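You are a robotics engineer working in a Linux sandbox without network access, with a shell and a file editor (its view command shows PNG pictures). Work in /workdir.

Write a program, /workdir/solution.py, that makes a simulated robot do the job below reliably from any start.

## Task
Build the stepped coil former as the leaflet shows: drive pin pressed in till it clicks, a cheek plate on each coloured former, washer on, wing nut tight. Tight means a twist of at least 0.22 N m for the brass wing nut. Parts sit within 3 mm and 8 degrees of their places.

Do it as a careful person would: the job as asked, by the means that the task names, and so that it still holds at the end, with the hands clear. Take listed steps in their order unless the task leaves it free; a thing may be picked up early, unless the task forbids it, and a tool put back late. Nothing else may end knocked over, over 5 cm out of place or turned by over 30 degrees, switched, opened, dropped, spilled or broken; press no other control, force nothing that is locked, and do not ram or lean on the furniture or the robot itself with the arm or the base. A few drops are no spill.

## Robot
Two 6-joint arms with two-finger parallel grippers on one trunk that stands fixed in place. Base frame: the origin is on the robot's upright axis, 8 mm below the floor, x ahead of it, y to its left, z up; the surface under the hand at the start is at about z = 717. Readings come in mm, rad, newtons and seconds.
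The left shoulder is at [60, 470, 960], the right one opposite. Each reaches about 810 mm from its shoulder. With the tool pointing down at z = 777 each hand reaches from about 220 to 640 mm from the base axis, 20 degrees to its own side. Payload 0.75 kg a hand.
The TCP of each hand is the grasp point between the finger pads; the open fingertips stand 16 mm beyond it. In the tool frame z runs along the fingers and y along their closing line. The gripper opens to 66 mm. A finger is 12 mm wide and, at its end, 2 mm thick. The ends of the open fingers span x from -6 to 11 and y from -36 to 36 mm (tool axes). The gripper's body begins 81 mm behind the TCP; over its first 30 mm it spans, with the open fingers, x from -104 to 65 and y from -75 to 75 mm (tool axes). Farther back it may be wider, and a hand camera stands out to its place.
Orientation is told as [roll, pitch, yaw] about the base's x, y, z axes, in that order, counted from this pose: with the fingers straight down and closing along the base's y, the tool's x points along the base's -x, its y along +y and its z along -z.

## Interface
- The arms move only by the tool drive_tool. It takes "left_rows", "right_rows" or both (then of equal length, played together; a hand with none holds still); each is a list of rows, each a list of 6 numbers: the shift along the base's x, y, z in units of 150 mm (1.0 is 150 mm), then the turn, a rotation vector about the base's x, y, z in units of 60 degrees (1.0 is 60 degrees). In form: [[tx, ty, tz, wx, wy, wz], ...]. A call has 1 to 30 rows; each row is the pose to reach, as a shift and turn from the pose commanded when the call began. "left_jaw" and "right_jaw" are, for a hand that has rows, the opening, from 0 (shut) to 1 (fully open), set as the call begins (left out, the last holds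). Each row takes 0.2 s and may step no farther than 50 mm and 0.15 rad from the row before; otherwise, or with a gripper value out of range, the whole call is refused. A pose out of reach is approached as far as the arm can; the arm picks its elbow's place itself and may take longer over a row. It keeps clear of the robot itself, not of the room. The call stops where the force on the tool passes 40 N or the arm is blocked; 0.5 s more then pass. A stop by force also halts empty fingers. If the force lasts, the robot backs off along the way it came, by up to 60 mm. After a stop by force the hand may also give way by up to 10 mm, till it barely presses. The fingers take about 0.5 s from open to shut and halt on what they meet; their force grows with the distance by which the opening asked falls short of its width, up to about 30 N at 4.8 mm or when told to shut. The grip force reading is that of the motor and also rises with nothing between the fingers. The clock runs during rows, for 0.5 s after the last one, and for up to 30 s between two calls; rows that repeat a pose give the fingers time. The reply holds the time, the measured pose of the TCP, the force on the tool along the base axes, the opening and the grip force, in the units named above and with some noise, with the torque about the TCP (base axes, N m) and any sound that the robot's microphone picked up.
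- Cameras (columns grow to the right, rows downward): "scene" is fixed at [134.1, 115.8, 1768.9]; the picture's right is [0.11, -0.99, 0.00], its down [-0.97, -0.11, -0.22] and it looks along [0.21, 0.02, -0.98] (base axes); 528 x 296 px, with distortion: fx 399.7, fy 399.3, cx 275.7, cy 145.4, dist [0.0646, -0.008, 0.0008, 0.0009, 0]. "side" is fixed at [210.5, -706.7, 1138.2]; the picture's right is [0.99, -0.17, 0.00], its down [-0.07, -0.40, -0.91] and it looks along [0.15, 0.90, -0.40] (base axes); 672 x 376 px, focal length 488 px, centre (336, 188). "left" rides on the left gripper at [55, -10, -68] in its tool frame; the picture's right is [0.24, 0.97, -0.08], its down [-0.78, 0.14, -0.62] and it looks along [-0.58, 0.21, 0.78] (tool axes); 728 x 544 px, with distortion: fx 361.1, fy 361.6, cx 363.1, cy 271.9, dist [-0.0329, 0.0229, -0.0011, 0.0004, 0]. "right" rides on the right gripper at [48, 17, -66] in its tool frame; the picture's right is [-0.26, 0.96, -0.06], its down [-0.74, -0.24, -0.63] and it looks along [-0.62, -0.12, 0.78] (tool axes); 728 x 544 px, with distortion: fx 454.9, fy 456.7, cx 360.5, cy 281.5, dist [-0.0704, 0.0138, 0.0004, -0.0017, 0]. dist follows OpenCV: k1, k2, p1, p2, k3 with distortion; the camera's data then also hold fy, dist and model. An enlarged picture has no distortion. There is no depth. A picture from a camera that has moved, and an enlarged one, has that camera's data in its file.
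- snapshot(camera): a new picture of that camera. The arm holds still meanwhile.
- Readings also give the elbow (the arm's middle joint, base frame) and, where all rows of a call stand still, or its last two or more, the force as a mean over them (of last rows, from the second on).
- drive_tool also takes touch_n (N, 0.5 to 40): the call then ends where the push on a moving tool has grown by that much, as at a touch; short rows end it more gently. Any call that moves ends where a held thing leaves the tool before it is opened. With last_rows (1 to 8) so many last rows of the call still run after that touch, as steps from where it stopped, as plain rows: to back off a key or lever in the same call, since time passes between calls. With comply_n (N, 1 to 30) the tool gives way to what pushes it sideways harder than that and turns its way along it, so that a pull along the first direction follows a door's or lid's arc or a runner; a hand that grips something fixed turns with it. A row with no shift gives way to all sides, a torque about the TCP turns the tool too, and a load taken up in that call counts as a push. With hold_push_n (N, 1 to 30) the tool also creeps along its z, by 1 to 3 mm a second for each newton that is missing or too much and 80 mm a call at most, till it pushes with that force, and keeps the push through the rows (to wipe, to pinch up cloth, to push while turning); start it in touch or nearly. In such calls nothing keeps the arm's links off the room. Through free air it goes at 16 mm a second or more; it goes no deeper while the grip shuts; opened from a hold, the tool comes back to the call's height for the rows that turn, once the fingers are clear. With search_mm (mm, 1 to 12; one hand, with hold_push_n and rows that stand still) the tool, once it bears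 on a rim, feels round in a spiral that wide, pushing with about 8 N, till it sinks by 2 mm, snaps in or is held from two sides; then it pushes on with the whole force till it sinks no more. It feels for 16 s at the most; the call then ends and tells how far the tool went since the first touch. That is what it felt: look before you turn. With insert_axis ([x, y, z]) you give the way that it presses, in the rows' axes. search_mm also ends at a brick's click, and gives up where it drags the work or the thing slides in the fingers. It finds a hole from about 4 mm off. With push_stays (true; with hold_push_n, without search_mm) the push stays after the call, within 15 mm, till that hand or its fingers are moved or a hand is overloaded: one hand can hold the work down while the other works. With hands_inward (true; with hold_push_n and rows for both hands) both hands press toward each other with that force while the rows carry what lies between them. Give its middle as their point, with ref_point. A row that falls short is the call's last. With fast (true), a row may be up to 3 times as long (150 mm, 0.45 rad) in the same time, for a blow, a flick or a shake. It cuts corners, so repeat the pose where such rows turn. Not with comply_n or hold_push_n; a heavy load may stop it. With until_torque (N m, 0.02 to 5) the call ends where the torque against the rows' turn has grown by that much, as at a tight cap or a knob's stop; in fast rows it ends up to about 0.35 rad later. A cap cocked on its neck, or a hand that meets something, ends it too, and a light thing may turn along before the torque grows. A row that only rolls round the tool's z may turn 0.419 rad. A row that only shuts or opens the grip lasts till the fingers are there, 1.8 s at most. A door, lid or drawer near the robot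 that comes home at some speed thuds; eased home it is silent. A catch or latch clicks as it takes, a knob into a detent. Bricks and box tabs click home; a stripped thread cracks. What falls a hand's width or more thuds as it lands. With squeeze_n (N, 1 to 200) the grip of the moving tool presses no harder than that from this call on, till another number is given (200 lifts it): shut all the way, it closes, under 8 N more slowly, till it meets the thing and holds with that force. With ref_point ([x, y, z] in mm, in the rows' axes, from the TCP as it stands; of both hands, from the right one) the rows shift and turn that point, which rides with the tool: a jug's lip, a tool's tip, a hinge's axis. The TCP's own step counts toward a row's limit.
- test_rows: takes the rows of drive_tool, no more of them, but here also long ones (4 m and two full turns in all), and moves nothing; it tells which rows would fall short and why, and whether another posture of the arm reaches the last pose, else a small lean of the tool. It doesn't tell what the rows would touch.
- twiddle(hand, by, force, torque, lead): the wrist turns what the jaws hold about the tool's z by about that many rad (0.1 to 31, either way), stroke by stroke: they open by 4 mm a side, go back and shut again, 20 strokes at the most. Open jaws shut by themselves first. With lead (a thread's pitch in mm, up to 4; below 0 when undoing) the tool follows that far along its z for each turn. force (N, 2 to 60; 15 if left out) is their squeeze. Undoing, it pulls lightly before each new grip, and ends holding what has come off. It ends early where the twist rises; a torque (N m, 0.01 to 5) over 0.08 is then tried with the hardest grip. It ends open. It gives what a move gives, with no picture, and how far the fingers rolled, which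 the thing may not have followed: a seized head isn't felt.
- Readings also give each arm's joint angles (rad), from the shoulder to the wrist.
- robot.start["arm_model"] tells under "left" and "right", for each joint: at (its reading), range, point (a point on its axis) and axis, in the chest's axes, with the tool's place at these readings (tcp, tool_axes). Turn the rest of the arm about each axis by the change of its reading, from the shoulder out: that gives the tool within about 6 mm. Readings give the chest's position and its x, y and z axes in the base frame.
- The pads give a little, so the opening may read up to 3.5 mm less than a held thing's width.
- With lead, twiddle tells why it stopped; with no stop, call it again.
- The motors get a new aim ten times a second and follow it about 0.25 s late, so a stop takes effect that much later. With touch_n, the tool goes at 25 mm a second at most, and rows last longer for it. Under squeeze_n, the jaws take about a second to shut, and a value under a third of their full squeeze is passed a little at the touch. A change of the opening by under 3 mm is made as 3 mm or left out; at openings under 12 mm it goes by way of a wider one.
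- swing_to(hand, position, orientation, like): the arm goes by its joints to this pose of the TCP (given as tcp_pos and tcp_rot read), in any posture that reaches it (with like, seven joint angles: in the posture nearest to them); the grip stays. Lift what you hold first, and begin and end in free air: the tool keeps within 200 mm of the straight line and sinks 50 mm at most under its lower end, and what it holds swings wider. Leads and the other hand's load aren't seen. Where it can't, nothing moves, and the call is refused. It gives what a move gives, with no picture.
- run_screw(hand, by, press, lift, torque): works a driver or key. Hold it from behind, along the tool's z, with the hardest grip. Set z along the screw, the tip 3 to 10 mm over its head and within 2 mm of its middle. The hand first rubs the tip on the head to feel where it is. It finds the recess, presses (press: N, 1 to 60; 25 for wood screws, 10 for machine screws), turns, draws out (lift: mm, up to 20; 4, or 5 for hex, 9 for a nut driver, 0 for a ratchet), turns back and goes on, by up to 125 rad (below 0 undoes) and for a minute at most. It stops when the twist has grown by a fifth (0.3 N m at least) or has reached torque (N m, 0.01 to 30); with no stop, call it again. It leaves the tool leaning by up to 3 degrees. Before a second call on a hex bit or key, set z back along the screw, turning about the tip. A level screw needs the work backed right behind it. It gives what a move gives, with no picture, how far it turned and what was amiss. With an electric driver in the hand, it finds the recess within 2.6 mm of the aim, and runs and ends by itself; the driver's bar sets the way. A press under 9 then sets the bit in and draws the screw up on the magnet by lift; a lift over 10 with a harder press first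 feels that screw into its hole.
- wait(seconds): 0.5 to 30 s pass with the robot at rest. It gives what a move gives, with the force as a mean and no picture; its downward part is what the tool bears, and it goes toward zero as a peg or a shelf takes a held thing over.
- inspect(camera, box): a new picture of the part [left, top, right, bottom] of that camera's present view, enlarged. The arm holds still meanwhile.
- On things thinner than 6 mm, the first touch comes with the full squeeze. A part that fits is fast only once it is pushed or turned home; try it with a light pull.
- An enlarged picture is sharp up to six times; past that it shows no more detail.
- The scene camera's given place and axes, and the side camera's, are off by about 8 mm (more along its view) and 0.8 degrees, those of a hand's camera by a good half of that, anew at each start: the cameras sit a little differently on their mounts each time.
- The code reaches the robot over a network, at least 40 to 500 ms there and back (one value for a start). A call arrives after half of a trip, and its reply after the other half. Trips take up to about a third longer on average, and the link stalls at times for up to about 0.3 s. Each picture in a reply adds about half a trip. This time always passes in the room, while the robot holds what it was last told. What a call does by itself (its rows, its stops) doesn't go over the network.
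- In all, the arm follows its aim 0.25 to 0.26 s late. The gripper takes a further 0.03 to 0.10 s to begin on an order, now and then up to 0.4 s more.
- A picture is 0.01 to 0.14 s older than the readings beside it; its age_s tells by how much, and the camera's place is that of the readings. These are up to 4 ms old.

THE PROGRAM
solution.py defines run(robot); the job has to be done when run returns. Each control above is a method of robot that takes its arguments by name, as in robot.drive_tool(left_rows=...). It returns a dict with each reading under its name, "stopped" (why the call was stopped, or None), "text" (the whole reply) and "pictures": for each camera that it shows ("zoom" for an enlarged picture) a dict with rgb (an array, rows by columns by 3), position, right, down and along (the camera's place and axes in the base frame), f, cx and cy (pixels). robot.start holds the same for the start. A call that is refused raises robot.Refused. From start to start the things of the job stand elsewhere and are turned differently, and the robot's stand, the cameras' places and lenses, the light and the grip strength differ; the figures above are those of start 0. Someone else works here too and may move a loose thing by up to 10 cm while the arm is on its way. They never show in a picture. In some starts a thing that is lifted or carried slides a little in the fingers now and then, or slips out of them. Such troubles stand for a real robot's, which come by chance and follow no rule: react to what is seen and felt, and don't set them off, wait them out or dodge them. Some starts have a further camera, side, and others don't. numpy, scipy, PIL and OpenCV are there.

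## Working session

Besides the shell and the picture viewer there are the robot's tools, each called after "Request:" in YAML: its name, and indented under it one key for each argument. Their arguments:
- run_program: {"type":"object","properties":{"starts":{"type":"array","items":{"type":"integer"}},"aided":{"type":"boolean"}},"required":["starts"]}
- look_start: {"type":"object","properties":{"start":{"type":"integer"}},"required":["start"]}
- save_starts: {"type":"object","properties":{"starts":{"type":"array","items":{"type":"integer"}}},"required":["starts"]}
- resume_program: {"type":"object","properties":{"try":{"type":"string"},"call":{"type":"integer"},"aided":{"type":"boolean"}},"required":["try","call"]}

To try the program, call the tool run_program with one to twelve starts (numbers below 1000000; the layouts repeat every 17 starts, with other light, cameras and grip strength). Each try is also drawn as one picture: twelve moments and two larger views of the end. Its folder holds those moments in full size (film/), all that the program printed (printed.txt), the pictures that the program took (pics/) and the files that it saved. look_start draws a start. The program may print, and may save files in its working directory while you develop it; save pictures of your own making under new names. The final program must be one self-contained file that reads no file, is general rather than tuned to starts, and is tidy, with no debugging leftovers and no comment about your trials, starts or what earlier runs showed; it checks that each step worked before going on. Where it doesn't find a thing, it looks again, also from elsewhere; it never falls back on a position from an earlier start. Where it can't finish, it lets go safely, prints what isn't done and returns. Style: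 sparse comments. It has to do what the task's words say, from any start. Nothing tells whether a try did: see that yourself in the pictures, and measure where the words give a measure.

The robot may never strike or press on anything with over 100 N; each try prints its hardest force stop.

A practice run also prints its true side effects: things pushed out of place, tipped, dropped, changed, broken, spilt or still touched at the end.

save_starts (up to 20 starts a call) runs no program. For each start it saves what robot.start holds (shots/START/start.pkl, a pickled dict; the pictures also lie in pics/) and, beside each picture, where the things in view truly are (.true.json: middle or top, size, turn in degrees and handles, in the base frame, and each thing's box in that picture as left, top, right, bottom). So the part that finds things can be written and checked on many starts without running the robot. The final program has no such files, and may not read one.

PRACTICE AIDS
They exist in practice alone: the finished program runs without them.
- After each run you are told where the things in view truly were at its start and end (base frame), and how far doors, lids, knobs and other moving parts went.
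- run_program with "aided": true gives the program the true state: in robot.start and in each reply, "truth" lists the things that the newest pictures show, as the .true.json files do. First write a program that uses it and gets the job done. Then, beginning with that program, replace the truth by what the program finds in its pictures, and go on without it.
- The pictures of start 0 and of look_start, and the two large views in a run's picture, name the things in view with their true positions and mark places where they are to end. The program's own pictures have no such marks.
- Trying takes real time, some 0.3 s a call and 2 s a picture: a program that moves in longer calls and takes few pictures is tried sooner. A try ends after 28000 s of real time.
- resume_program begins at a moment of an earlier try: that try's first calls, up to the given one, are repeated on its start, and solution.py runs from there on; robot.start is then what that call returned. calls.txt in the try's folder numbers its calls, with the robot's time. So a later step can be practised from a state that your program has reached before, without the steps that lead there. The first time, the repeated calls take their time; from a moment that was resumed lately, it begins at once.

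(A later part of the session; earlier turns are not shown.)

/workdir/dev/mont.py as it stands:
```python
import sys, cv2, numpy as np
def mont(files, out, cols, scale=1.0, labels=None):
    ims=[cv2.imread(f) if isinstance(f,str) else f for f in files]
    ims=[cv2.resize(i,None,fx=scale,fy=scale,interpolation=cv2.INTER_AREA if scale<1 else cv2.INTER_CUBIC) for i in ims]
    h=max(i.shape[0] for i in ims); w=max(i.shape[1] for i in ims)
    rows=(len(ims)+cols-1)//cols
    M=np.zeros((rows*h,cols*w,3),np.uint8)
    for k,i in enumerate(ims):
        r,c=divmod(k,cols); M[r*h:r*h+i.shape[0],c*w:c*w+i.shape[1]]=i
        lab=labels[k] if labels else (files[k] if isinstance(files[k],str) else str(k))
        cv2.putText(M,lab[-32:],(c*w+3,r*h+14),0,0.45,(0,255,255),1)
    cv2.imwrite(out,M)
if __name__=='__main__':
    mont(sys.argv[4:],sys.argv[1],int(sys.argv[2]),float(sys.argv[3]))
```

View /workdir/v/m1.png

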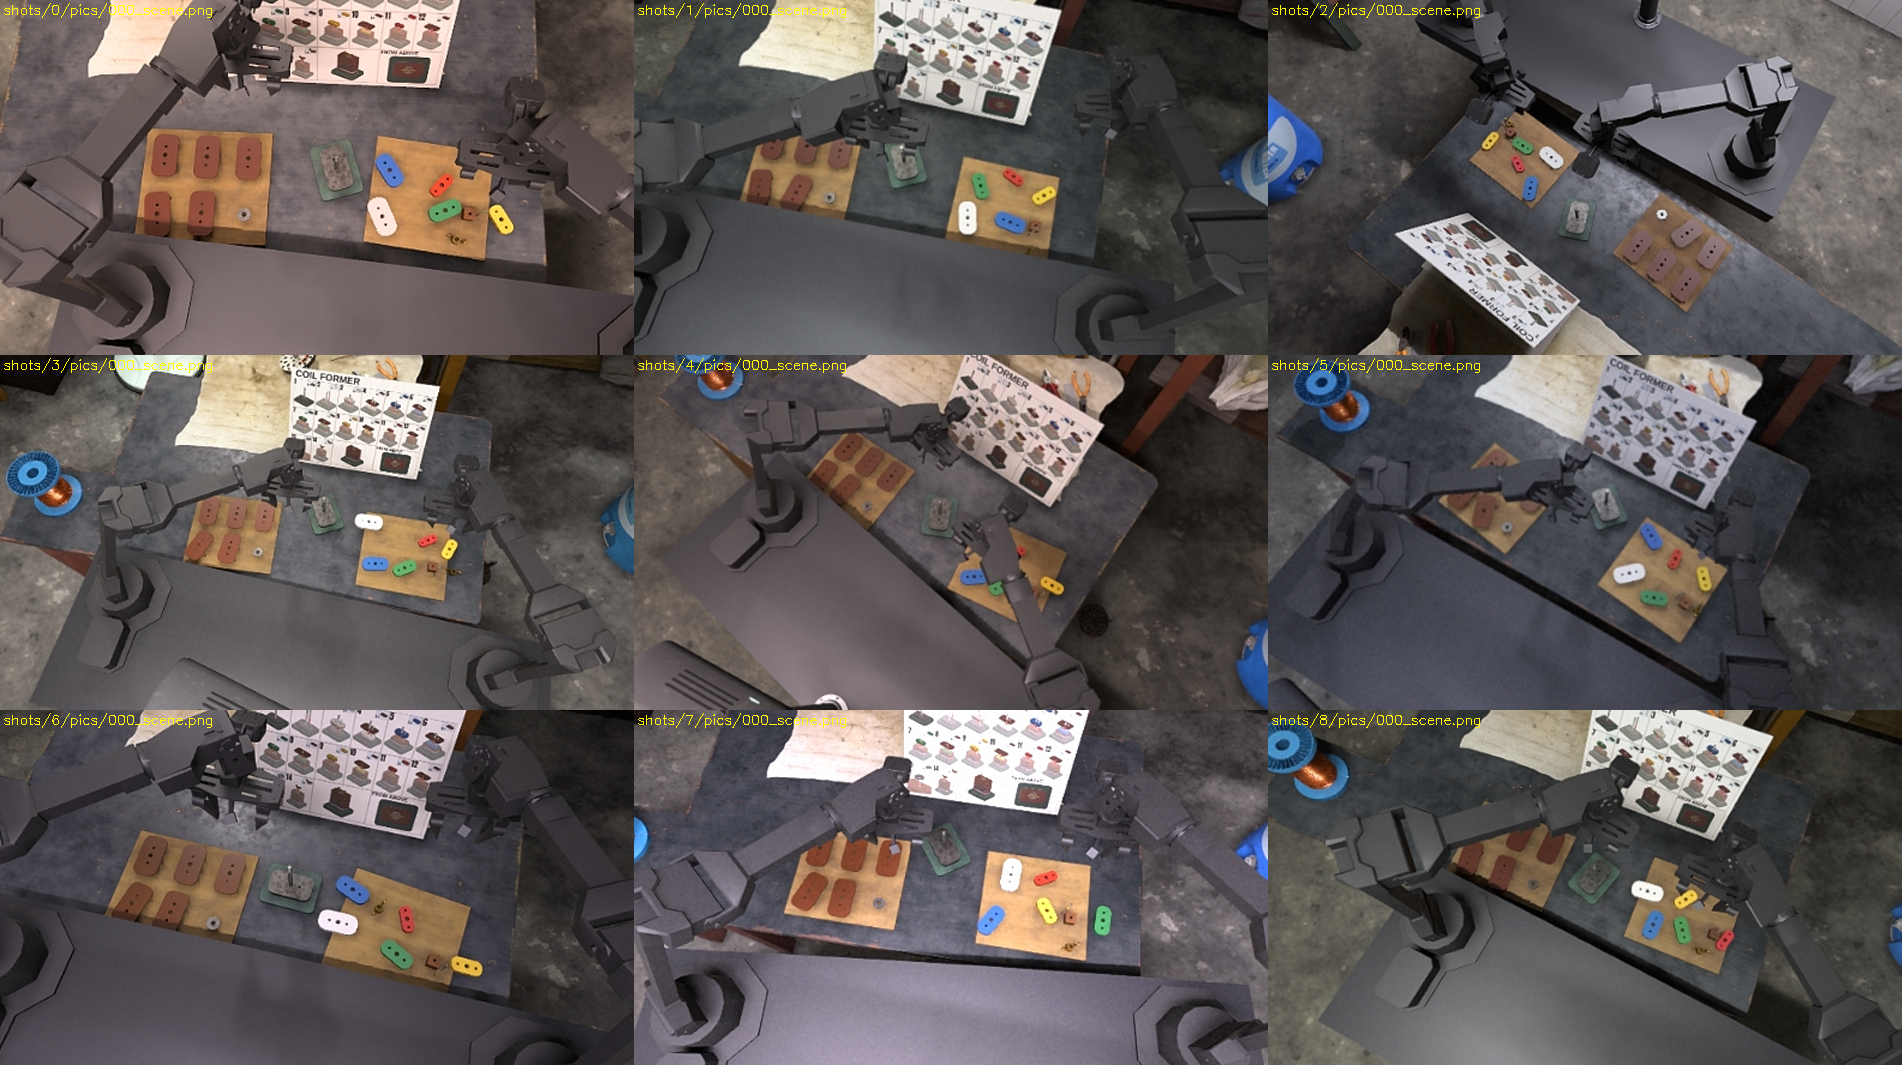

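View /workdir/v/m2.png

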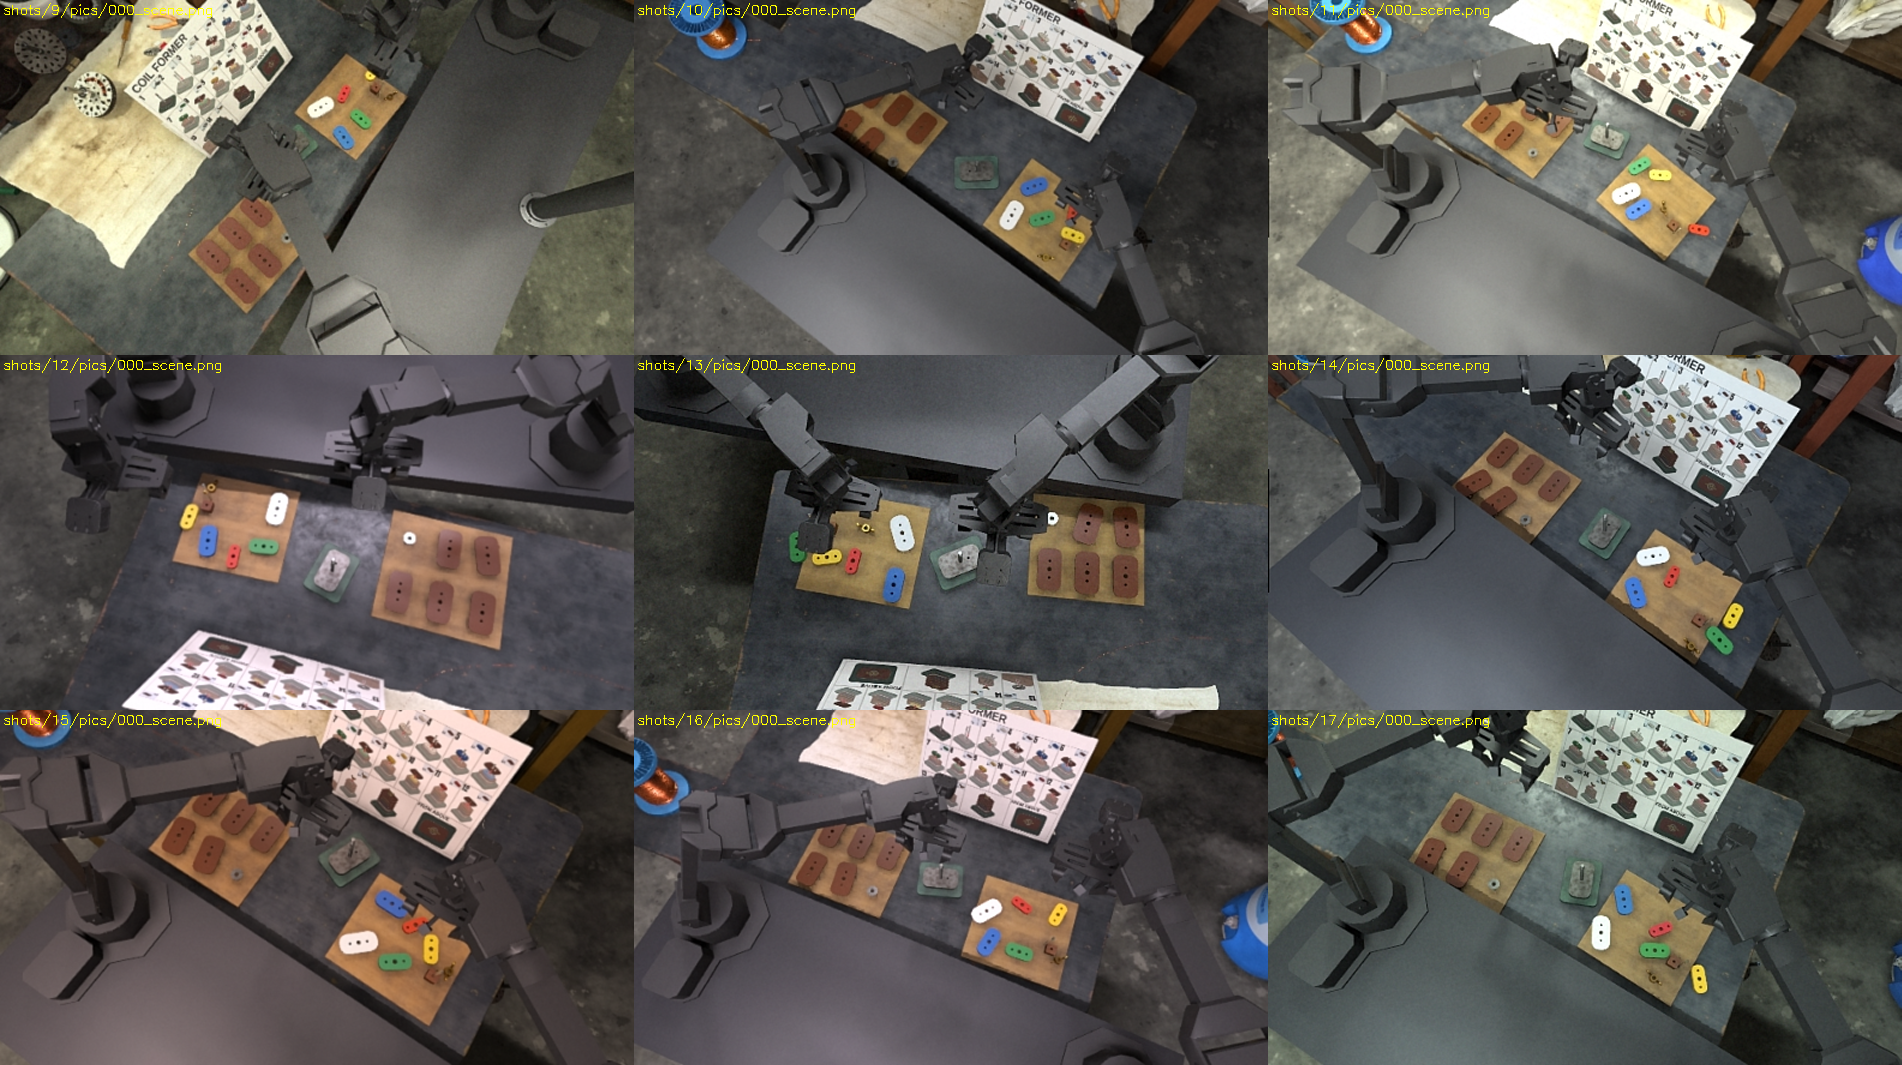

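```bash
cd /workdir; python3 - <<'E'
import json,pickle,glob
for s in range(20):
    p=pickle.load(open(f'/workdir/shots/{s}/start.pkl','rb'))
    print('---',s,p['left_tcp_pos'],p['right_tcp_pos'],list(p['pictures']), p['chest position'])
    seen={}
    for f in glob.glob(f'/workdir/shots/{s}/pics/*.true.json'):
        for t in json.load(open(f))['things']:
            if 'size' not in t: 
                seen[t['name']+str(t.get('centre'))]=str({k:v for k,v in t.items() if k!='box'}); continue
            seen[t['name']+str(t['centre'])]=f"{t['name'].replace('brown cheek plate','ck').replace(' former','')} {','.join(str(int(x)) for x in t['centre'])} {'x'.join(str(int(x)) for x in t['size'])} {int(t['yaw'])}"+(f" T{t['tilt']}" if t['tilt'] else '')
    print('; '.join(seen[k] for k in sorted(seen)))
E
```

```text
--- 0 [423.4, 280.7, 1036.1] [331.1, -120.5, 999.5] ['scene', 'right', 'left', 'side'] [-0.0, -0.0, 960.2]
blue 382,17,731 77x39x11 -143; brass wing nut 249,-136,736 48x20x21 75; ck 228,499,737 95x53x4 12; ck 241,407,737 95x53x4 -176; ck 357,507,737 95x53x4 4; ck 364,417,737 95x53x4 4; ck 371,326,737 95x53x4 4; cheek board 303,412,726 278x249x17 -86; drive pin 305,-175,770 6x6x90 123; former board 337,-76,732 258x238x29 -92; green 308,-109,731 71x34x11 -61; mandrel foot 371,133,777 124x95x120 21; red 362,-98,731 57x25x11 142; white 279,23,731 84x44x11 -151; wide washer 248,317,736 29x29x3 92; yellow 305,-230,723 64x30x11 -146
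--- 1 [287.9, 20.8, 1037.3] [432.5, -390.9, 955.4] ['scene', 'right', 'left', 'side'] [0.0, -0.1, 960.0]
blue 268,-267,727 75x38x11 78; brass wing nut 196,-320,731 46x19x20 -179; ck 240,356,732 93x52x4 10; ck 242,264,732 93x52x4 167; ck 364,360,732 93x52x4 3; ck 368,274,732 93x52x4 3; ck 372,188,732 93x52x4 3; {'name': 'cotton thread', 'centre': [677.0, -293.0, 714.0], 'corners': [[696.0, -286.0, 714.0], [696.0, -286.0, 714.0], [660.0, -302.0, 714.0], [660.0, -302.0, 714.0]], 'top_z': 714.0}; drive pin 247,-316,765 6x6x87 88; former board 300,-247,728 250x232x28 -92; green 347,-181,727 69x33x11 23; mandrel foot 371,20,772 121x93x116 25; red 386,-259,727 56x24x11 63; white 260,-163,727 82x43x11 10; wide washer 245,182,731 28x28x3 111; yellow 352,-341,727 62x29x11 130
--- 2 [315.4, 159.8, 1028.5] [334.0, -111.1, 1028.4] ['scene', 'right', 'left', 'side'] [0.0, 0.1, 960.1]
blue 425,-35,721 75x38x11 23; brass wing nut 280,-209,725 47x20x20 79; ck 304,431,726 93x52x4 157; ck 317,515,726 93x52x4 -5; ck 411,327,726 93x52x4 -8; ck 423,411,726 93x52x4 -8; ck 435,495,726 93x52x4 -8; cheek board 365,419,716 260x238x17 -98; drive pin 308,-202,759 6x6x87 127; former board 344,-108,722 251x233x28 -97; green 322,-131,721 69x33x11 87; mandrel foot 431,135,766 121x93x117 -161; red 379,-111,721 56x24x11 -122; white 309,-35,721 82x43x11 -101; wide washer 293,342,726 28x28x3 -89; yellow 360,-225,721 62x29x11 -3
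--- 3 [339.2, 97.6, 991.5] [350.7, -283.6, 1031.6] ['scene', 'right', 'left', 'side'] [0.2, 0.2, 959.9]
blue 329,-148,713 77x39x11 102; brass wing nut 359,-373,711 48x20x21 -90 T4; ck 269,379,717 95x53x4 -19; ck 280,287,717 95x53x4 -1; ck 384,385,717 95x53x4 6; ck 393,298,717 95x53x4 6; ck 402,212,717 95x53x4 6; cheek board 335,292,708 267x234x15 -84; drive pin 335,-322,752 6x6x89 -173; former board 381,-227,714 257x238x29 -87; green 335,-234,713 70x34x11 -56; mandrel foot 456,36,760 124x95x119 29; red 436,-287,713 57x25x11 -53; white 458,-105,713 84x44x11 93; wide washer 286,200,717 29x29x3 110; yellow 423,-352,713 64x29x11 -18
--- 4 [407.0, 229.5, 968.0] [284.5, -44.8, 1040.3] ['scene', 'right', 'left', 'side'] [0.0, 0.0, 960.0]
blue 298,-30,721 80x40x12 135; brass wing nut 309,-185,726 49x21x22 114; ck 231,518,724 99x55x4 -169; ck 243,436,724 99x55x4 -179; ck 348,529,724 99x55x4 6; ck 357,445,724 99x55x4 6; ck 366,361,724 99x55x4 6; coil leaflet 687,160,841 420x193x265 -84; drive pin 370,-203,761 6x6x93 128; former board 378,-88,722 266x247x30 -74; green 329,-105,721 73x36x12 157; mandrel foot 371,167,769 128x99x124 -147; red 429,-73,721 59x26x12 153; white 397,-6,721 87x45x12 -172; wide washer 248,348,723 30x30x3 -84; yellow 424,-209,721 66x31x12 -78
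--- 5 [349.1, 52.8, 1008.6] [434.8, -291.3, 971.7] ['scene', 'right', 'left', 'side'] [-0.2, -0.1, 960.1]
blue 495,-154,716 80x41x12 -123; brass wing nut 370,-355,721 50x21x22 1; ck 326,302,721 99x56x4 -161; ck 343,384,721 99x56x4 -9; ck 438,197,721 99x56x4 -9; ck 451,281,721 99x56x4 -9; ck 464,365,721 99x56x4 -9; cheek board 391,290,711 260x247x17 -99; drive pin 369,-295,757 6x6x93 99; former board 407,-235,717 268x248x30 -96; green 340,-239,716 73x36x12 -71; mandrel foot 514,4,765 129x99x124 -131; red 468,-242,716 59x26x12 3; white 368,-150,716 87x46x12 132; wide washer 317,217,720 30x30x3 -80; yellow 455,-334,716 66x31x12 37
--- 6 [340.4, 93.4, 1031.7] [434.3, -271.8, 961.6] ['scene', 'right', 'left', 'side'] [-0.1, -0.2, 960.1]
blue 382,-117,724 79x40x12 -115; brass wing nut 352,-182,729 49x21x22 -27; ck 240,261,728 98x55x4 175; ck 240,349,728 98x55x4 -14; ck 357,162,728 98x55x4 -1; ck 358,256,728 98x55x4 -1; ck 360,350,728 98x55x4 -1; coil leaflet 650,-46,844 420x193x265 -91; drive pin 235,-319,764 6x6x92 154; former board 302,-231,725 265x245x29 -98; green 258,-235,724 72x35x12 -119; mandrel foot 357,19,771 127x98x123 -92; red 341,-245,724 59x25x12 -161; white 299,-100,724 86x45x12 89; wide washer 236,163,727 29x29x3 -92; yellow 267,-380,721 66x30x12 -90 T9
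--- 7 [396.4, 128.4, 949.7] [396.4, -244.5, 975.6] ['scene', 'right', 'left', 'side'] [0.1, 0.2, 959.8]
blue 304,-89,724 80x40x12 -37; brass wing nut 251,-279,729 49x21x22 -67; ck 337,281,730 98x55x4 174; ck 349,362,730 98x55x4 155; ck 449,177,730 98x55x4 -5; ck 458,266,730 98x55x4 -5; ck 466,355,730 98x55x4 -5; cheek board 399,272,719 275x239x17 -95; drive pin 333,-263,764 6x6x92 -62; former board 357,-197,725 265x246x29 -95; green 323,-362,716 73x35x12 171; mandrel foot 488,38,772 128x98x123 30; red 422,-223,724 59x26x12 113; white 425,-136,724 86x45x12 170; wide washer 329,188,729 29x29x3 114; yellow 337,-225,724 66x30x12 -152
--- 8 [346.2, 234.3, 1023.4] [350.8, -8.0, 977.4] ['scene', 'right', 'left', 'side'] [-0.0, -0.1, 960.1]
blue 313,36,725 78x40x12 -178; brass wing nut 309,-102,730 48x20x21 -75; ck 251,566,729 97x54x4 13; ck 255,465,729 97x54x4 11; ck 366,571,729 97x54x4 5; ck 373,477,729 97x54x4 5; ck 381,383,729 97x54x4 5; cheek board 314,473,719 289x237x15 -85; drive pin 364,-115,765 6x6x91 65; former board 385,-28,726 261x242x29 -85; green 336,-38,725 72x35x12 -143; mandrel foot 358,235,772 126x97x122 -12; red 363,-147,725 58x25x12 -12; white 390,89,725 85x45x12 101; wide washer 263,374,728 29x29x3 -87; yellow 417,-12,725 65x30x12 -31
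--- 9 [357.6, 286.3, 1038.1] [282.8, -56.7, 1041.2] ['scene', 'right', 'left', 'side'] [0.1, 0.1, 959.9]
blue 318,35,717 79x40x12 -25; brass wing nut 259,-156,722 49x21x22 62; ck 329,463,721 98x55x4 168; ck 346,548,721 98x55x4 -12; ck 425,360,721 98x55x4 -12; ck 442,442,721 98x55x4 -12; ck 459,524,721 98x55x4 -12; cheek board 385,454,711 257x233x16 -102; drive pin 292,-139,757 6x6x92 37; former board 353,-73,718 264x245x29 -98; green 302,-44,717 72x35x12 -13; mandrel foot 435,139,764 127x98x123 73; red 389,-91,717 59x25x12 96; white 429,-15,717 86x45x12 -117; wide washer 309,380,721 29x29x3 -87; yellow 346,-204,717 66x30x12 83
--- 10 [399.2, 311.6, 974.4] [341.5, -82.6, 998.0] ['scene', 'right', 'left', 'side'] [0.0, 0.2, 960.0]
blue 405,39,715 78x39x12 145; brass wing nut 260,-98,719 48x20x21 119; ck 229,495,720 96x54x4 173; ck 232,577,720 96x54x4 -2; ck 354,398,720 96x54x4 -2; ck 357,485,720 96x54x4 -2; ck 359,573,720 96x54x4 -2; cheek board 293,487,710 268x258x17 -92; drive pin 323,-146,754 6x6x90 40; former board 351,-37,715 259x240x29 -91; green 342,-30,715 71x35x12 143; mandrel foot 343,194,761 125x96x120 127; red 406,-91,715 58x25x12 -159; white 300,43,715 84x44x12 -175; wide washer 226,402,720 29x29x3 -111; yellow 354,-124,715 64x30x12 -75
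--- 11 [317.3, 157.0, 1061.8] [388.7, -149.2, 974.1] ['scene', 'right', 'left', 'side'] [0.0, -0.0, 960.1]
blue 296,-71,731 79x40x12 150; brass wing nut 332,-137,736 48x20x21 -143; ck 315,385,735 97x54x4 -9; ck 330,479,735 97x54x4 -9; ck 423,273,735 97x54x4 -9; ck 438,367,735 97x54x4 -9; ck 452,461,735 97x54x4 -9; cheek board 376,376,725 291x249x15 -99; drive pin 283,-191,771 6x6x91 -14; former board 349,-103,732 262x242x29 -104; green 417,-15,731 72x35x12 150; mandrel foot 448,113,778 126x97x122 -85; red 326,-250,728 58x25x12 -72 T10; white 321,-18,731 85x45x12 -37; wide washer 301,291,734 29x29x3 -101; yellow 419,-82,731 65x30x12 113
--- 12 [288.5, 7.4, 1036.6] [383.8, -362.9, 1045.6] ['scene', 'right', 'left', 'side'] [-0.1, -0.1, 960.0]
blue 361,-333,722 76x39x11 6; brass wing nut 225,-355,727 47x20x21 146; ck 300,233,727 94x53x4 176; ck 303,320,727 94x53x4 -173; ck 419,125,727 94x53x4 -6; ck 428,217,727 94x53x4 -6; ck 438,310,727 94x53x4 -6; cheek board 363,224,717 285x267x16 -96; drive pin 254,-350,761 6x6x89 163; former board 309,-272,723 255x236x28 -94; green 356,-200,722 70x34x11 -88; mandrel foot 393,-32,768 123x94x118 160; red 390,-266,722 57x25x11 179; white 257,-185,722 83x43x11 176; wide washer 287,139,727 28x28x3 66; yellow 307,-390,722 63x29x11 174
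--- 13 [353.3, 223.0, 1010.6] [346.0, -56.9, 955.1] ['scene', 'right', 'left', 'side'] [0.1, -0.0, 960.2]
blue 449,24,728 78x40x12 -180; brass wing nut 330,-66,733 48x20x21 79; ck 224,527,732 96x54x4 12; ck 231,440,732 96x54x4 -10; ck 339,535,732 96x54x4 5; ck 346,450,732 96x54x4 5; ck 353,366,732 96x54x4 5; cheek board 286,446,723 261x243x16 -85; drive pin 339,-171,768 6x6x91 -96; former board 373,-61,729 260x241x29 -91; green 399,-209,725 71x35x12 -161 T11; mandrel foot 371,163,775 125x96x121 122; red 410,-78,728 58x25x12 179; white 327,19,728 85x44x12 -153; wide washer 233,356,732 29x29x3 -95; yellow 412,-137,728 65x30x12 107
--- 14 [369.3, 194.7, 1015.9] [331.7, -118.4, 979.2] ['scene', 'right', 'left', 'side'] [-0.1, -0.1, 959.8]
blue 260,-25,716 75x38x11 55; brass wing nut 236,-197,721 46x19x20 82; ck 241,402,721 93x52x4 167; ck 241,489,721 93x52x4 -18; ck 357,493,721 93x52x4 2; ck 360,405,721 93x52x4 2; ck 364,316,721 93x52x4 2; coil leaflet 667,119,837 420x193x265 -88; drive pin 293,-194,754 6x6x87 -105; former board 319,-97,717 250x231x28 -88; green 287,-240,714 68x33x11 81 T8; mandrel foot 340,129,762 120x93x116 4; red 346,-72,716 56x24x11 -171; white 361,-6,716 81x43x11 139; wide washer 243,312,720 28x28x3 73; yellow 356,-238,709 62x29x11 -175
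--- 15 [364.4, 203.9, 1005.7] [345.2, -68.1, 989.9] ['scene', 'right', 'left', 'side'] [-0.2, -0.1, 960.1]
blue 426,4,726 81x41x12 -92; brass wing nut 358,-179,731 50x21x22 0; ck 289,443,731 100x56x4 15; ck 289,536,731 100x56x4 -168; ck 413,355,731 100x56x4 0; ck 413,444,731 100x56x4 0; ck 413,533,731 100x56x4 0; cheek board 350,444,721 274x257x17 -90; drive pin 327,-153,767 6x6x94 -134; former board 358,-66,727 269x249x30 -91; green 310,-69,726 74x36x12 -54; mandrel foot 471,150,775 129x100x125 -22; red 411,-67,726 60x26x12 142; white 303,21,726 88x46x12 -48; wide washer 284,355,731 30x30x3 -94; yellow 380,-123,726 67x31x12 -154
--- 16 [347.7, 58.3, 969.6] [379.1, -242.6, 1026.3] ['scene', 'right', 'left', 'side'] [-0.2, -0.0, 960.1]
blue 269,-145,718 80x40x12 168; brass wing nut 295,-330,723 49x21x22 132; ck 273,389,722 98x55x4 -2; ck 281,293,722 98x55x4 9; ck 399,389,722 98x55x4 1; ck 400,298,722 98x55x4 1; ck 401,207,722 98x55x4 1; cheek board 339,297,712 279x248x16 -89; drive pin 322,-284,758 6x6x93 36; former board 336,-213,719 266x246x30 -87; green 275,-228,718 73x35x12 94; mandrel foot 384,43,766 128x98x124 -73; red 401,-193,718 59x26x12 72; white 347,-109,718 87x45x12 -38; wide washer 278,205,722 30x30x3 86; yellow 412,-292,718 66x31x12 169
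--- 17 [378.9, 293.1, 1060.0] [336.1, -105.0, 1022.7] ['scene', 'right', 'left', 'side'] [0.1, -0.1, 960.0]
blue 382,17,731 77x39x11 -143; brass wing nut 249,-136,736 48x20x21 75; ck 228,499,737 95x53x4 12; ck 241,407,737 95x53x4 -176; ck 357,507,737 95x53x4 4; ck 364,417,737 95x53x4 4; ck 371,326,737 95x53x4 4; cheek board 303,412,726 278x249x17 -86; drive pin 305,-175,770 6x6x90 123; former board 337,-76,732 258x238x29 -92; green 308,-109,731 71x34x11 -61; mandrel foot 371,133,777 124x95x120 21; red 362,-98,731 57x25x11 142; white 279,23,731 84x44x11 -151; wide washer 248,317,736 29x29x3 92; yellow 305,-229,723 64x30x11 -146
--- 18 [350.4, 39.4, 1020.4] [421.0, -374.6, 989.9] ['scene', 'right', 'left', 'side'] [0.1, 0.1, 960.0]
blue 268,-267,727 75x38x11 78; brass wing nut 196,-319,731 46x19x20 -179; ck 239,356,732 93x52x4 10; ck 242,264,732 93x52x4 167; ck 364,360,732 93x52x4 3; ck 368,274,732 93x52x4 3; ck 372,188,732 93x52x4 3; coil leaflet 648,-65,847 420x193x265 -93; drive pin 247,-316,765 6x6x87 88; former board 300,-247,728 250x232x28 -92; green 347,-181,727 69x33x11 23; mandrel foot 371,20,772 121x93x116 25; red 387,-259,727 56x24x11 63; white 260,-163,727 82x43x11 10; wide washer 245,182,731 28x28x3 111; yellow 352,-340,727 62x29x11 130
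--- 19 [441.4, 225.0, 950.5] [329.7, -124.0, 1045.1] ['scene', 'right', 'left', 'side'] [-0.1, -0.1, 959.9]
blue 425,-35,721 75x38x11 23; brass wing nut 280,-209,725 47x20x20 79; ck 304,431,726 93x52x4 157; ck 317,515,726 93x52x4 -5; ck 411,327,726 93x52x4 -8; ck 423,411,726 93x52x4 -8; ck 435,495,726 93x52x4 -8; cheek board 365,419,716 260x238x17 -98; drive pin 308,-202,759 6x6x87 127; former board 344,-108,722 251x233x28 -97; green 322,-131,721 69x33x11 87; mandrel foot 431,135,766 121x93x117 -161; red 379,-111,721 56x24x11 -122; white 309,-35,721 82x43x11 -101; wide washer 293,342,726 28x28x3 -89; yellow 360,-225,721 62x29x11 -3
```

```bash
cd /workdir; python3 - <<'E'
import json,pickle,glob,numpy as np
from scipy.spatial.transform import Rotation as R
np.set_printoptions(precision=2,suppress=True,linewidth=200)
T0=np.diag([-1,1,-1.])
for s in range(20):
    p=pickle.load(open(f'/workdir/shots/{s}/start.pkl','rb'))
    for h in ['left','right']:
        Rt=R.from_euler('xyz',p[h+'_tcp_rot']).as_matrix()@T0
        c=p['pictures'][h]
        print(s,h[0],Rt.T@(c['position']-p[h+'_tcp_pos']),Rt.T@c['right'],Rt.T@c['along'],c['f'],c['rgb'].shape[:2],c.get('dist'),c.get('model'))
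for s in range(20):
    p=pickle.load(open(f'/workdir/shots/{s}/start.pkl','rb'))
    print(s,[(k,c['position'],c['f'],c['rgb'].shape[:2],c.get('model')) for k,c in p['pictures'].items() if k in('scene','side')])
E
```

```text
0 l [ 54.55 -10.05 -68.38] [ 0.24  0.97 -0.08] [-0.58  0.21  0.78] 361.1 (544, 728) [-0.03  0.02 -0.    0.    0.  ] radial
0 r [ 49.35  17.08 -64.93] [-0.26  0.96 -0.06] [-0.62 -0.12  0.78] 454.9 (544, 728) [-0.07  0.01  0.   -0.    0.  ] radial
1 l [ 51.61 -12.51 -67.39] [0.28 0.96 0.  ] [-0.6   0.17  0.78] 428.1 (544, 728) [-0.05  0.    0.    0.    0.  ] radial
1 r [ 50.37  13.29 -69.  ] [-0.18  0.98 -0.01] [-0.55 -0.09  0.83] 380.4 (544, 728) [-0.07  0.02  0.    0.    0.  ] radial
2 l [ 50.29  -7.77 -69.86] [ 0.18  0.98 -0.05] [-0.54  0.15  0.83] 452.5 (544, 728) [-0.11  0.05 -0.   -0.    0.  ] radial
2 r [ 48.45  14.71 -64.52] [-0.19  0.98  0.06] [-0.62 -0.17  0.77] 456.2 (544, 728) [-0.09  0.03  0.    0.    0.  ] radial
3 l [ 52.49  -9.3  -68.24] [0.34 0.94 0.05] [-0.56  0.16  0.81] 358.0 (544, 728) [-0.06  0.02 -0.    0.    0.  ] radial
3 r [ 53.55  11.63 -70.58] [-0.21  0.98  0.06] [-0.52 -0.17  0.84] 369.4 (544, 728) [-0.05  0.01 -0.   -0.    0.  ] radial
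4 l [ 45.05 -15.79 -65.24] [ 0.28  0.96 -0.02] [-0.54  0.17  0.83] 372.5 (544, 728) [-0.04  0.02  0.   -0.    0.  ] radial
4 r [ 48.7    9.42 -67.63] [-0.23  0.97 -0.06] [-0.53 -0.07  0.85] 398.0 (544, 728) [-0.1   0.04 -0.    0.    0.  ] radial
5 l [ 46.73 -17.18 -65.69] [0.2  0.98 0.03] [-0.53  0.08  0.85] 460.9 (544, 728) [-0.09  0.03 -0.   -0.    0.  ] radial
5 r [ 49.85   8.3  -66.24] [-0.21  0.98  0.03] [-0.59 -0.15  0.79] 435.4 (544, 728) [-0.11  0.02  0.   -0.    0.  ] radial
6 l [ 52.98 -13.45 -69.59] [ 0.21  0.98 -0.04] [-0.53  0.14  0.84] 428.6 (544, 728) [-0.1   0.02  0.   -0.    0.  ] radial
6 r [ 52.25  13.79 -69.78] [-0.2   0.98  0.05] [-0.58 -0.16  0.8 ] 439.7 (544, 728) [-0.06  0.03  0.    0.    0.  ] radial
7 l [ 49.74  -9.81 -68.55] [ 0.25  0.97 -0.05] [-0.52  0.18  0.84] 389.5 (544, 728) [-0.05  0.    0.   -0.    0.  ] radial
7 r [ 49.05  14.25 -64.18] [-0.32  0.95  0.03] [-0.6  -0.22  0.77] 423.0 (544, 728) [-0.05  0.01 -0.   -0.    0.  ] radial
8 l [ 47.76 -12.42 -69.38] [ 0.29  0.96 -0.06] [-0.55  0.21  0.81] 390.8 (544, 728) [-0.04  0.02  0.    0.    0.  ] radial
8 r [ 47.53  11.74 -67.42] [-0.19  0.98  0.05] [-0.57 -0.15  0.81] 424.1 (544, 728) [-0.09  0.   -0.   -0.    0.  ] radial
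9 l [ 50.57 -11.06 -69.89] [0.33 0.94 0.02] [-0.54  0.17  0.82] 443.1 (544, 728) [-0.03  0.   -0.   -0.    0.  ] radial
9 r [ 53.08  12.44 -64.62] [-0.29  0.95 -0.08] [-0.56 -0.1   0.82] 461.8 (544, 728) [-0.05 -0.01 -0.    0.    0.  ] radial
10 l [ 46.71 -17.74 -66.39] [ 0.15  0.99 -0.01] [-0.64  0.1   0.76] 430.5 (544, 728) [-0.08  0.02 -0.    0.    0.  ] radial
10 r [ 55.17  17.37 -68.88] [-0.22  0.97  0.11] [-0.59 -0.22  0.78] 432.3 (544, 728) [-0.05  0.01 -0.   -0.    0.  ] radial
11 l [ 45.84 -11.49 -64.66] [0.27 0.96 0.  ] [-0.57  0.16  0.81] 396.4 (544, 728) [-0.04 -0.   -0.    0.    0.  ] radial
11 r [ 44.26  14.55 -64.83] [-0.33  0.94 -0.01] [-0.61 -0.21  0.77] 399.3 (544, 728) [-0.08  0.02 -0.    0.    0.  ] radial
12 l [ 55.81 -14.83 -68.97] [ 0.26  0.96 -0.07] [-0.59  0.21  0.78] 386.1 (544, 728) [-0.04 -0.   -0.   -0.    0.  ] radial
12 r [ 47.57  17.98 -65.73] [-0.34  0.94  0.01] [-0.59 -0.22  0.78] 436.5 (544, 728) [-0.09  0.03  0.   -0.    0.  ] radial
13 l [ 53.13  -9.24 -69.19] [ 0.17  0.99 -0.02] [-0.64  0.12  0.76] 361.8 (544, 728) [-0.11  0.05  0.    0.    0.  ] radial
13 r [ 51.14   8.64 -65.19] [-0.27  0.96 -0.07] [-0.52 -0.09  0.85] 462.0 (544, 728) [-0.05  0.   -0.   -0.    0.  ] radial
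14 l [ 51.81 -13.01 -68.55] [0.26 0.97 0.02] [-0.59  0.14  0.8 ] 405.4 (544, 728) [-0.09  0.03 -0.    0.    0.  ] radial
14 r [ 50.76  16.97 -66.49] [-0.27  0.96 -0.04] [-0.59 -0.13  0.8 ] 365.5 (544, 728) [-0.05  0.02  0.   -0.    0.  ] radial
15 l [ 54.3  -19.59 -69.61] [ 0.35  0.94 -0.  ] [-0.62  0.23  0.75] 427.0 (544, 728) [-0.1   0.03 -0.    0.    0.  ] radial
15 r [ 55.85  10.49 -65.54] [-0.22  0.98 -0.02] [-0.57 -0.11  0.81] 387.0 (544, 728) [-0.08  0.02  0.    0.    0.  ] radial
16 l [ 47.7  -16.88 -68.58] [ 0.23  0.97 -0.04] [-0.58  0.17  0.8 ] 386.3 (544, 728) [-0.08  0.03  0.   -0.    0.  ] radial
16 r [ 54.2   18.23 -65.85] [-0.26  0.97 -0.01] [-0.6  -0.15  0.79] 481.9 (544, 728) [-0.08 -0.01  0.    0.    0.  ] radial
17 l [ 48.95 -17.35 -65.26] [0.32 0.94 0.07] [-0.57  0.14  0.81] 419.2 (544, 728) [-0.08 -0.01 -0.   -0.    0.  ] radial
17 r [ 44.93  16.14 -65.58] [-0.29  0.96 -0.07] [-0.63 -0.13  0.76] 422.4 (544, 728) [-0.03  0.02 -0.   -0.    0.  ] radial
18 l [ 47.48  -7.67 -64.82] [ 0.22  0.97 -0.06] [-0.59  0.18  0.79] 437.4 (544, 728) [-0.07  0.02  0.   -0.    0.  ] radial
18 r [ 49.1    8.65 -67.73] [-0.32  0.94 -0.09] [-0.59 -0.12  0.8 ] 366.8 (544, 728) [-0.06  0.02  0.    0.    0.  ] radial
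19 l [ 47.17 -17.26 -66.67] [ 0.17  0.98 -0.03] [-0.55  0.12  0.83] 385.4 (544, 728) [-0.06  0.02 -0.    0.    0.  ] radial
19 r [ 47.54  15.12 -64.05] [-0.17  0.99 -0.02] [-0.63 -0.09  0.77] 388.5 (544, 728) [-0.04  0.01 -0.   -0.    0.  ] radial
0 [('scene', array([ 134.1,  115.8, 1768.9]), 399.7, (296, 528), 'radial'), ('side', array([ 210.5, -706.7, 1138.2]), 488.0, (376, 672), None)]
1 [('scene', array([   3.8, -127.7, 1721.3]), 347.3, (296, 528), 'radial'), ('side', array([ 125.6,  849.7, 1065.9]), 483.6, (376, 672), None)]
2 [('scene', array([ 698.6,  369.3, 2068.6]), 395.8, (296, 528), 'radial'), ('side', array([ 125.1, -670.9, 1129.4]), 507.2, (376, 672), None)]
3 [('scene', array([-135.7,  -96.9, 2035.2]), 391.9, (296, 528), 'radial'), ('side', array([ 163.2, -815.2, 1187.1]), 502.7, (376, 672), None)]
4 [('scene', array([  18.8, -163.1, 2060.9]), 399.7, (296, 528), 'radial'), ('side', array([ 156. , -661.2, 1226.4]), 516.5, (376, 672), None)]
5 [('scene', array([   8.9, -195.2, 2038.6]), 407.8, (296, 528), 'radial'), ('side', array([ 197.2, -790.4, 1160. ]), 446.8, (376, 672), None)]
6 [('scene', array([ -26.1, -102.4, 1718.6]), 391.9, (296, 528), 'radial'), ('side', array([ 693.7,  777.7, 1088.8]), 515.6, (376, 672), None)]
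7 [('scene', array([  58.3,    1.6, 1721.9]), 344.1, (296, 528), 'radial'), ('side', array([ 110. ,  826.7, 1100.4]), 495.0, (376, 672), None)]
8 [('scene', array([  76. ,   95.4, 1737.6]), 321.5, (296, 528), 'radial'), ('side', array([  47.9, 1038. , 1062.8]), 516.5, (376, 672), None)]
9 [('scene', array([ 194.3,  385.6, 1742.9]), 297.7, (296, 528), 'radial'), ('side', array([   2.3, 1264.4, 1364.4]), 516.5, (376, 672), None)]
10 [('scene', array([  48.3,   13. , 2066.2]), 411.8, (296, 528), 'radial'), ('side', array([  19.2, 1015.3, 1129.7]), 433.1, (376, 672), None)]
11 [('scene', array([  73.2,  -72.9, 1722.4]), 285.9, (296, 528), 'radial'), ('side', array([  -8.8, 1255.9, 1196.5]), 516.5, (376, 672), None)]
12 [('scene', array([ 656. ,  -13.7, 1728.6]), 377.5, (296, 528), 'radial'), ('side', array([ 247.1,  806.3, 1145.4]), 436.1, (376, 672), None)]
13 [('scene', array([ 557.9,  202.1, 1783.1]), 388.2, (296, 528), 'radial'), ('side', array([  41.8,  933.7, 1258. ]), 454.0, (376, 672), None)]
14 [('scene', array([  15.6, -110.7, 1697.1]), 339.8, (296, 528), 'radial'), ('side', array([  80.2, -675.9, 1198.3]), 443.7, (376, 672), None)]
15 [('scene', array([  79.6,   13.8, 1712.5]), 358.7, (296, 528), 'radial'), ('side', array([  56.2,  979.9, 1128.7]), 435.4, (376, 672), None)]
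16 [('scene', array([  52.9,  -81. , 1717.7]), 314.8, (296, 528), 'radial'), ('side', array([  75.2,  794.6, 1243.5]), 441.3, (376, 672), None)]
17 [('scene', array([  57. ,  -29.9, 1730.4]), 349.2, (296, 528), 'radial'), ('side', array([  -9.1,  880.5, 1259. ]), 451.5, (376, 672), None)]
18 [('scene', array([ 527.1,  -50.9, 2099.8]), 395.8, (296, 528), 'radial'), ('side', array([ 112.1,  788.3, 1254.8]), 467.8, (376, 672), None)]
19 [('scene', array([ 104.8,   73.6, 1737.5]), 368.9, (296, 528), 'radial'), ('side', array([ 327.1, 1010. , 1088.4]), 455.2, (376, 672), None)]
```

```bash
cd /workdir; cat > solution.py <<'E'
import numpy as np, cv2, pickle
def run(robot):
    print([a for a in dir(robot) if not a.startswith('__')])
    print(robot.start.get('truth'))
    for cam,box in [('side',[430,40,650,260]),('side',[450,70,560,170]),('side',[520,80,630,180]),('side',[430,130,560,250]),('side',[300,140,400,230]),('side',[280,240,400,320]),('side',[240,125,370,195]),('left',[170,210,370,480]),('right',[200,0,320,70]),('scene',[250,110,310,175]),('scene',[360,160,420,215]),('left',[0,190,130,270])]:
        r=robot.inspect(camera=cam,box=box)
        print(r['text'])
        print({k:(v if k!='rgb' else v.shape) for k,v in r['pictures']['zoom'].items()}, r.keys())
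E
```

```text
(no output)
```

Request:
run_program:
  starts: [0]
  aided: true

```text
start 0: the program ran to its end; ended at 2 s after 12 calls; force stops 0; side effects: none; picture: runs/002_start0/film.png
truly, at the start (base frame, mm): mandrel foot middle [371.0, 133.0, 777.0], turned 21.0 degrees; white former middle [279.0, 23.0, 731.0], turned -151.0 degrees; brown cheek plate middle [357.0, 507.0, 737.0], turned 4.0 degrees; blue former middle [382.0, 17.0, 731.0], turned -143.0 degrees; brown cheek plate middle [364.0, 417.0, 737.0], turned 4.0 degrees; green former middle [308.0, -109.0, 731.0], turned -61.0 degrees; brown cheek plate middle [371.0, 326.0, 737.0], turned 4.0 degrees; yellow former middle [305.0, -230.0, 723.0], turned -146.0 degrees; brown cheek plate middle [228.0, 499.0, 737.0], turned 12.0 degrees; red former middle [362.0, -98.0, 731.0], turned 142.0 degrees; brown cheek plate middle [241.0, 407.0, 737.0], turned -176.0 degrees; wide washer middle [248.0, 317.0, 736.0], turned 92.0 degrees; drive pin middle [305.0, -175.0, 770.0], turned 123.0 degrees; brass wing nut middle [249.0, -136.0, 736.0], turned 75.0 degrees; former board middle [337.0, -76.0, 732.0], turned -92.0 degrees; cheek board middle [303.0, 412.0, 726.0], turned -86.0 degrees
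truly, at the end (base frame, mm): mandrel foot middle [371.0, 133.0, 777.0], turned 21.0 degrees; white former middle [279.0, 23.0, 731.0], turned -151.0 degrees; brown cheek plate middle [357.0, 507.0, 737.0], turned 4.0 degrees; blue former middle [382.0, 17.0, 731.0], turned -143.0 degrees; brown cheek plate middle [364.0, 417.0, 737.0], turned 4.0 degrees; green former middle [308.0, -109.0, 731.0], turned -61.0 degrees; brown cheek plate middle [371.0, 326.0, 737.0], turned 4.0 degrees; yellow former middle [305.0, -230.0, 723.0], turned -146.0 degrees; brown cheek plate middle [228.0, 499.0, 737.0], turned 12.0 degrees; red former middle [362.0, -98.0, 731.0], turned 142.0 degrees; brown cheek plate middle [241.0, 407.0, 737.0], turned -176.0 degrees; wide washer middle [248.0, 317.0, 736.0], turned 92.0 degrees; drive pin middle [305.0, -175.0, 770.0], turned 123.0 degrees; brass wing nut middle [249.0, -136.0, 736.0], turned 75.0 degrees; former board middle [337.0, -76.0, 732.0], turned -92.0 degrees; cheek board middle [303.0, 412.0, 726.0], turned -86.0 degrees
ped', 'text', '4.70 times; it has an f, cx and cy of its own', 'truth', 'pictures'])
5.17 times; it has an f, cx and cy of its own
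{'position': array([ 210.5, -706.7, 1138.2]), 'right': array([ 0.986 , -0.1668,  0.    ]), 'down': array([-0.0675, -0.3991, -0.9144]), 'along': array([ 0.1526,  0.9016, -0.4047]), 'f': 2522.8, 'cx': 496.2, 'cy': 332.7, 'age_s': 0.106, 'rgb': (376, 672, 3)} dict_keys(['stopped', 'text', '5.17 times; it has an f, cx and cy of its own', 'truth', 'pictures'])
1.99 times; it has an f, cx and cy of its own
{'position': array([ 370. ,  270.4, 1105.5]), 'right': array([-0.2358,  0.9673,  0.0942]), 'down': array([0.7891, 0.134 , 0.5994]), 'along': array([ 0.5672,  0.2156, -0.7949]), 'f': 717.7, 'cx': 551.6, 'cy': 123.5, 'age_s': 0.13, 'rgb': (543, 728, 3)} dict_keys(['stopped', 'text', '1.99 times; it has an f, cx and cy of its own', 'truth', 'pictures'])
5.84 times; it has an f, cx and cy of its own
{'position': array([ 282.7, -102.3, 1064.8]), 'right': array([0.2602, 0.9645, 0.0443]), 'down': array([ 0.7496, -0.2307,  0.6204]), 'along': array([ 0.6086, -0.1282, -0.7831]), 'f': 2657.9, 'cx': 967.1, 'cy': 1744.0, 'age_s': 0.12, 'rgb': (543, 728, 3)} dict_keys(['stopped', 'text', '5.84 times; it has an f, cx and cy of its own', 'truth', 'pictures'])
4.55 times; it has an f, cx and cy of its own
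{'position': array([ 134.1,  115.8, 1768.9]), 'right': array([ 0.1103, -0.9939,  0.    ]), 'down': array([-0.9706, -0.1077, -0.2154]), 'along': array([ 0.2141,  0.0238, -0.9765]), 'f': 1820.2, 'cx': 244.4, 'cy': 161.3, 'age_s': 0.106, 'rgb': (296, 528, 3)} dict_keys(['stopped', 'text', '4.55 times; it has an f, cx and cy of its own', 'truth', 'pictures'])
5.41 times; it has an f, cx and cy of its own
{'position': array([ 134.1,  115.8, 1768.9]), 'right': array([ 0.1103, -0.9939,  0.    ]), 'down': array([-0.9706, -0.1077, -0.2154]), 'along': array([ 0.2141,  0.0238, -0.9765]), 'f': 2161.8, 'cx': -349.4, 'cy': -78.3, 'age_s': 0.105, 'rgb': (296, 528, 3)} dict_keys(['stopped', 'text', '5.41 times; it has an f, cx and cy of its own', 'truth', 'pictures'])
5.54 times; it has an f, cx and cy of its own
{'position': array([ 370. ,  270.3, 1105.5]), 'right': array([-0.2358,  0.9673,  0.0942]), 'down': array([0.7891, 0.1339, 0.5994]), 'along': array([ 0.5672,  0.2156, -0.7949]), 'f': 1999.8, 'cx': 2032.6, 'cy': 503.7, 'age_s': 0.114, 'rgb': (543, 728, 3)} dict_keys(['stopped', 'text', '5.54 times; it has an f, cx and cy of its own', 'truth', 'pictures'])
```

```bash
cd /workdir; ls runs/002_start0 runs/002_start0/pics; head -c 1500 runs/002_start0/printed.txt; python3 dev/mont.py v/m1.png 2 1.3 $(ls runs/002_start0/pics/*zoom*.png | head -6);  python3 dev/mont.py v/m2.png 3 0.9 $(ls runs/002_start0/pics/*zoom*.png | tail -6)
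```

```text
runs/002_start0:
calls.txt
film
film.png
pics
printed.txt
solution.py

runs/002_start0/pics:
000_left.json
000_left.png
000_right.json
000_right.png
000_scene.json
000_scene.png
000_side.json
000_side.png
001_zoom.json
001_zoom.png
002_zoom.json
002_zoom.png
003_zoom.json
003_zoom.png
004_zoom.json
004_zoom.png
005_zoom.json
005_zoom.png
006_zoom.json
006_zoom.png
007_zoom.json
007_zoom.png
008_zoom.json
008_zoom.png
009_zoom.json
009_zoom.png
010_zoom.json
010_zoom.png
011_zoom.json
011_zoom.png
012_zoom.json
012_zoom.png
['Refused', '_answer', '_n', 'start']
[{'name': 'mandrel foot', 'centre': [371.0, 133.0, 777.0], 'size': [124.0, 95.0, 120.0], 'yaw': 21.0, 'tilt': 0, 'foot_top_z': [717.0, 837.0]}, {'name': 'white former', 'centre': [279.0, 23.0, 731.0], 'size': [84.0, 44.0, 11.0], 'yaw': -151.0, 'tilt': 0, 'foot_top_z': [725.0, 737.0]}, {'name': 'brown cheek plate', 'centre': [357.0, 507.0, 737.0], 'size': [95.0, 53.0, 4.0], 'yaw': 4.0, 'tilt': 0, 'foot_top_z': [735.0, 739.0]}, {'name': 'blue former', 'centre': [382.0, 17.0, 731.0], 'size': [77.0, 39.0, 11.0], 'yaw': -143.0, 'tilt': 0, 'foot_top_z': [725.0, 737.0]}, {'name': 'brown cheek plate', 'centre': [364.0, 417.0, 737.0], 'size': [95.0, 53.0, 4.0], 'yaw': 4.0, 'tilt': 0, 'foot_top_z': [735.0, 739.0]}, {'name': 'green former', 'centre': [308.0, -109.0, 731.0], 'size': [71.0, 34.0, 11.0], 'yaw': -61.0, 'tilt': 0, 'foot_top_z': [725.0, 737.0]}, {'name': 'brown cheek plate', 'centre': [371.0, 326.0, 737.0], 'size': [95.0, 53.0, 4.0], 'yaw': 4.0, 'tilt': 0, 'foot_top_z': [735.0, 739.0]}, {'name': 'yellow former', 'centre': [305.0, -230.0, 723.0], 'size': [64.0, 30.0, 11.0], 'yaw': -146.0, 'tilt': 0, 'foot_top_z': [717.0, 729.0]}, {'name': 'brown cheek plate', 'centre': [228.0, 499.0, 737.0], 'size': [95.0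, 53.0, 4.0], 'yaw': 12.0, 'tilt': 0, 'foot_top_z': [735.0, 739.0]}, {'name': 'red former', 'centre': [362.0, -98.0, 731.0], 'size': [57.0, 25.0, 11.0], 'yaw': 142.0, 'tilt': 0, 'foot_top_z': [725.0, 737.0]}, {'name': 'brown cheek plate', 
```

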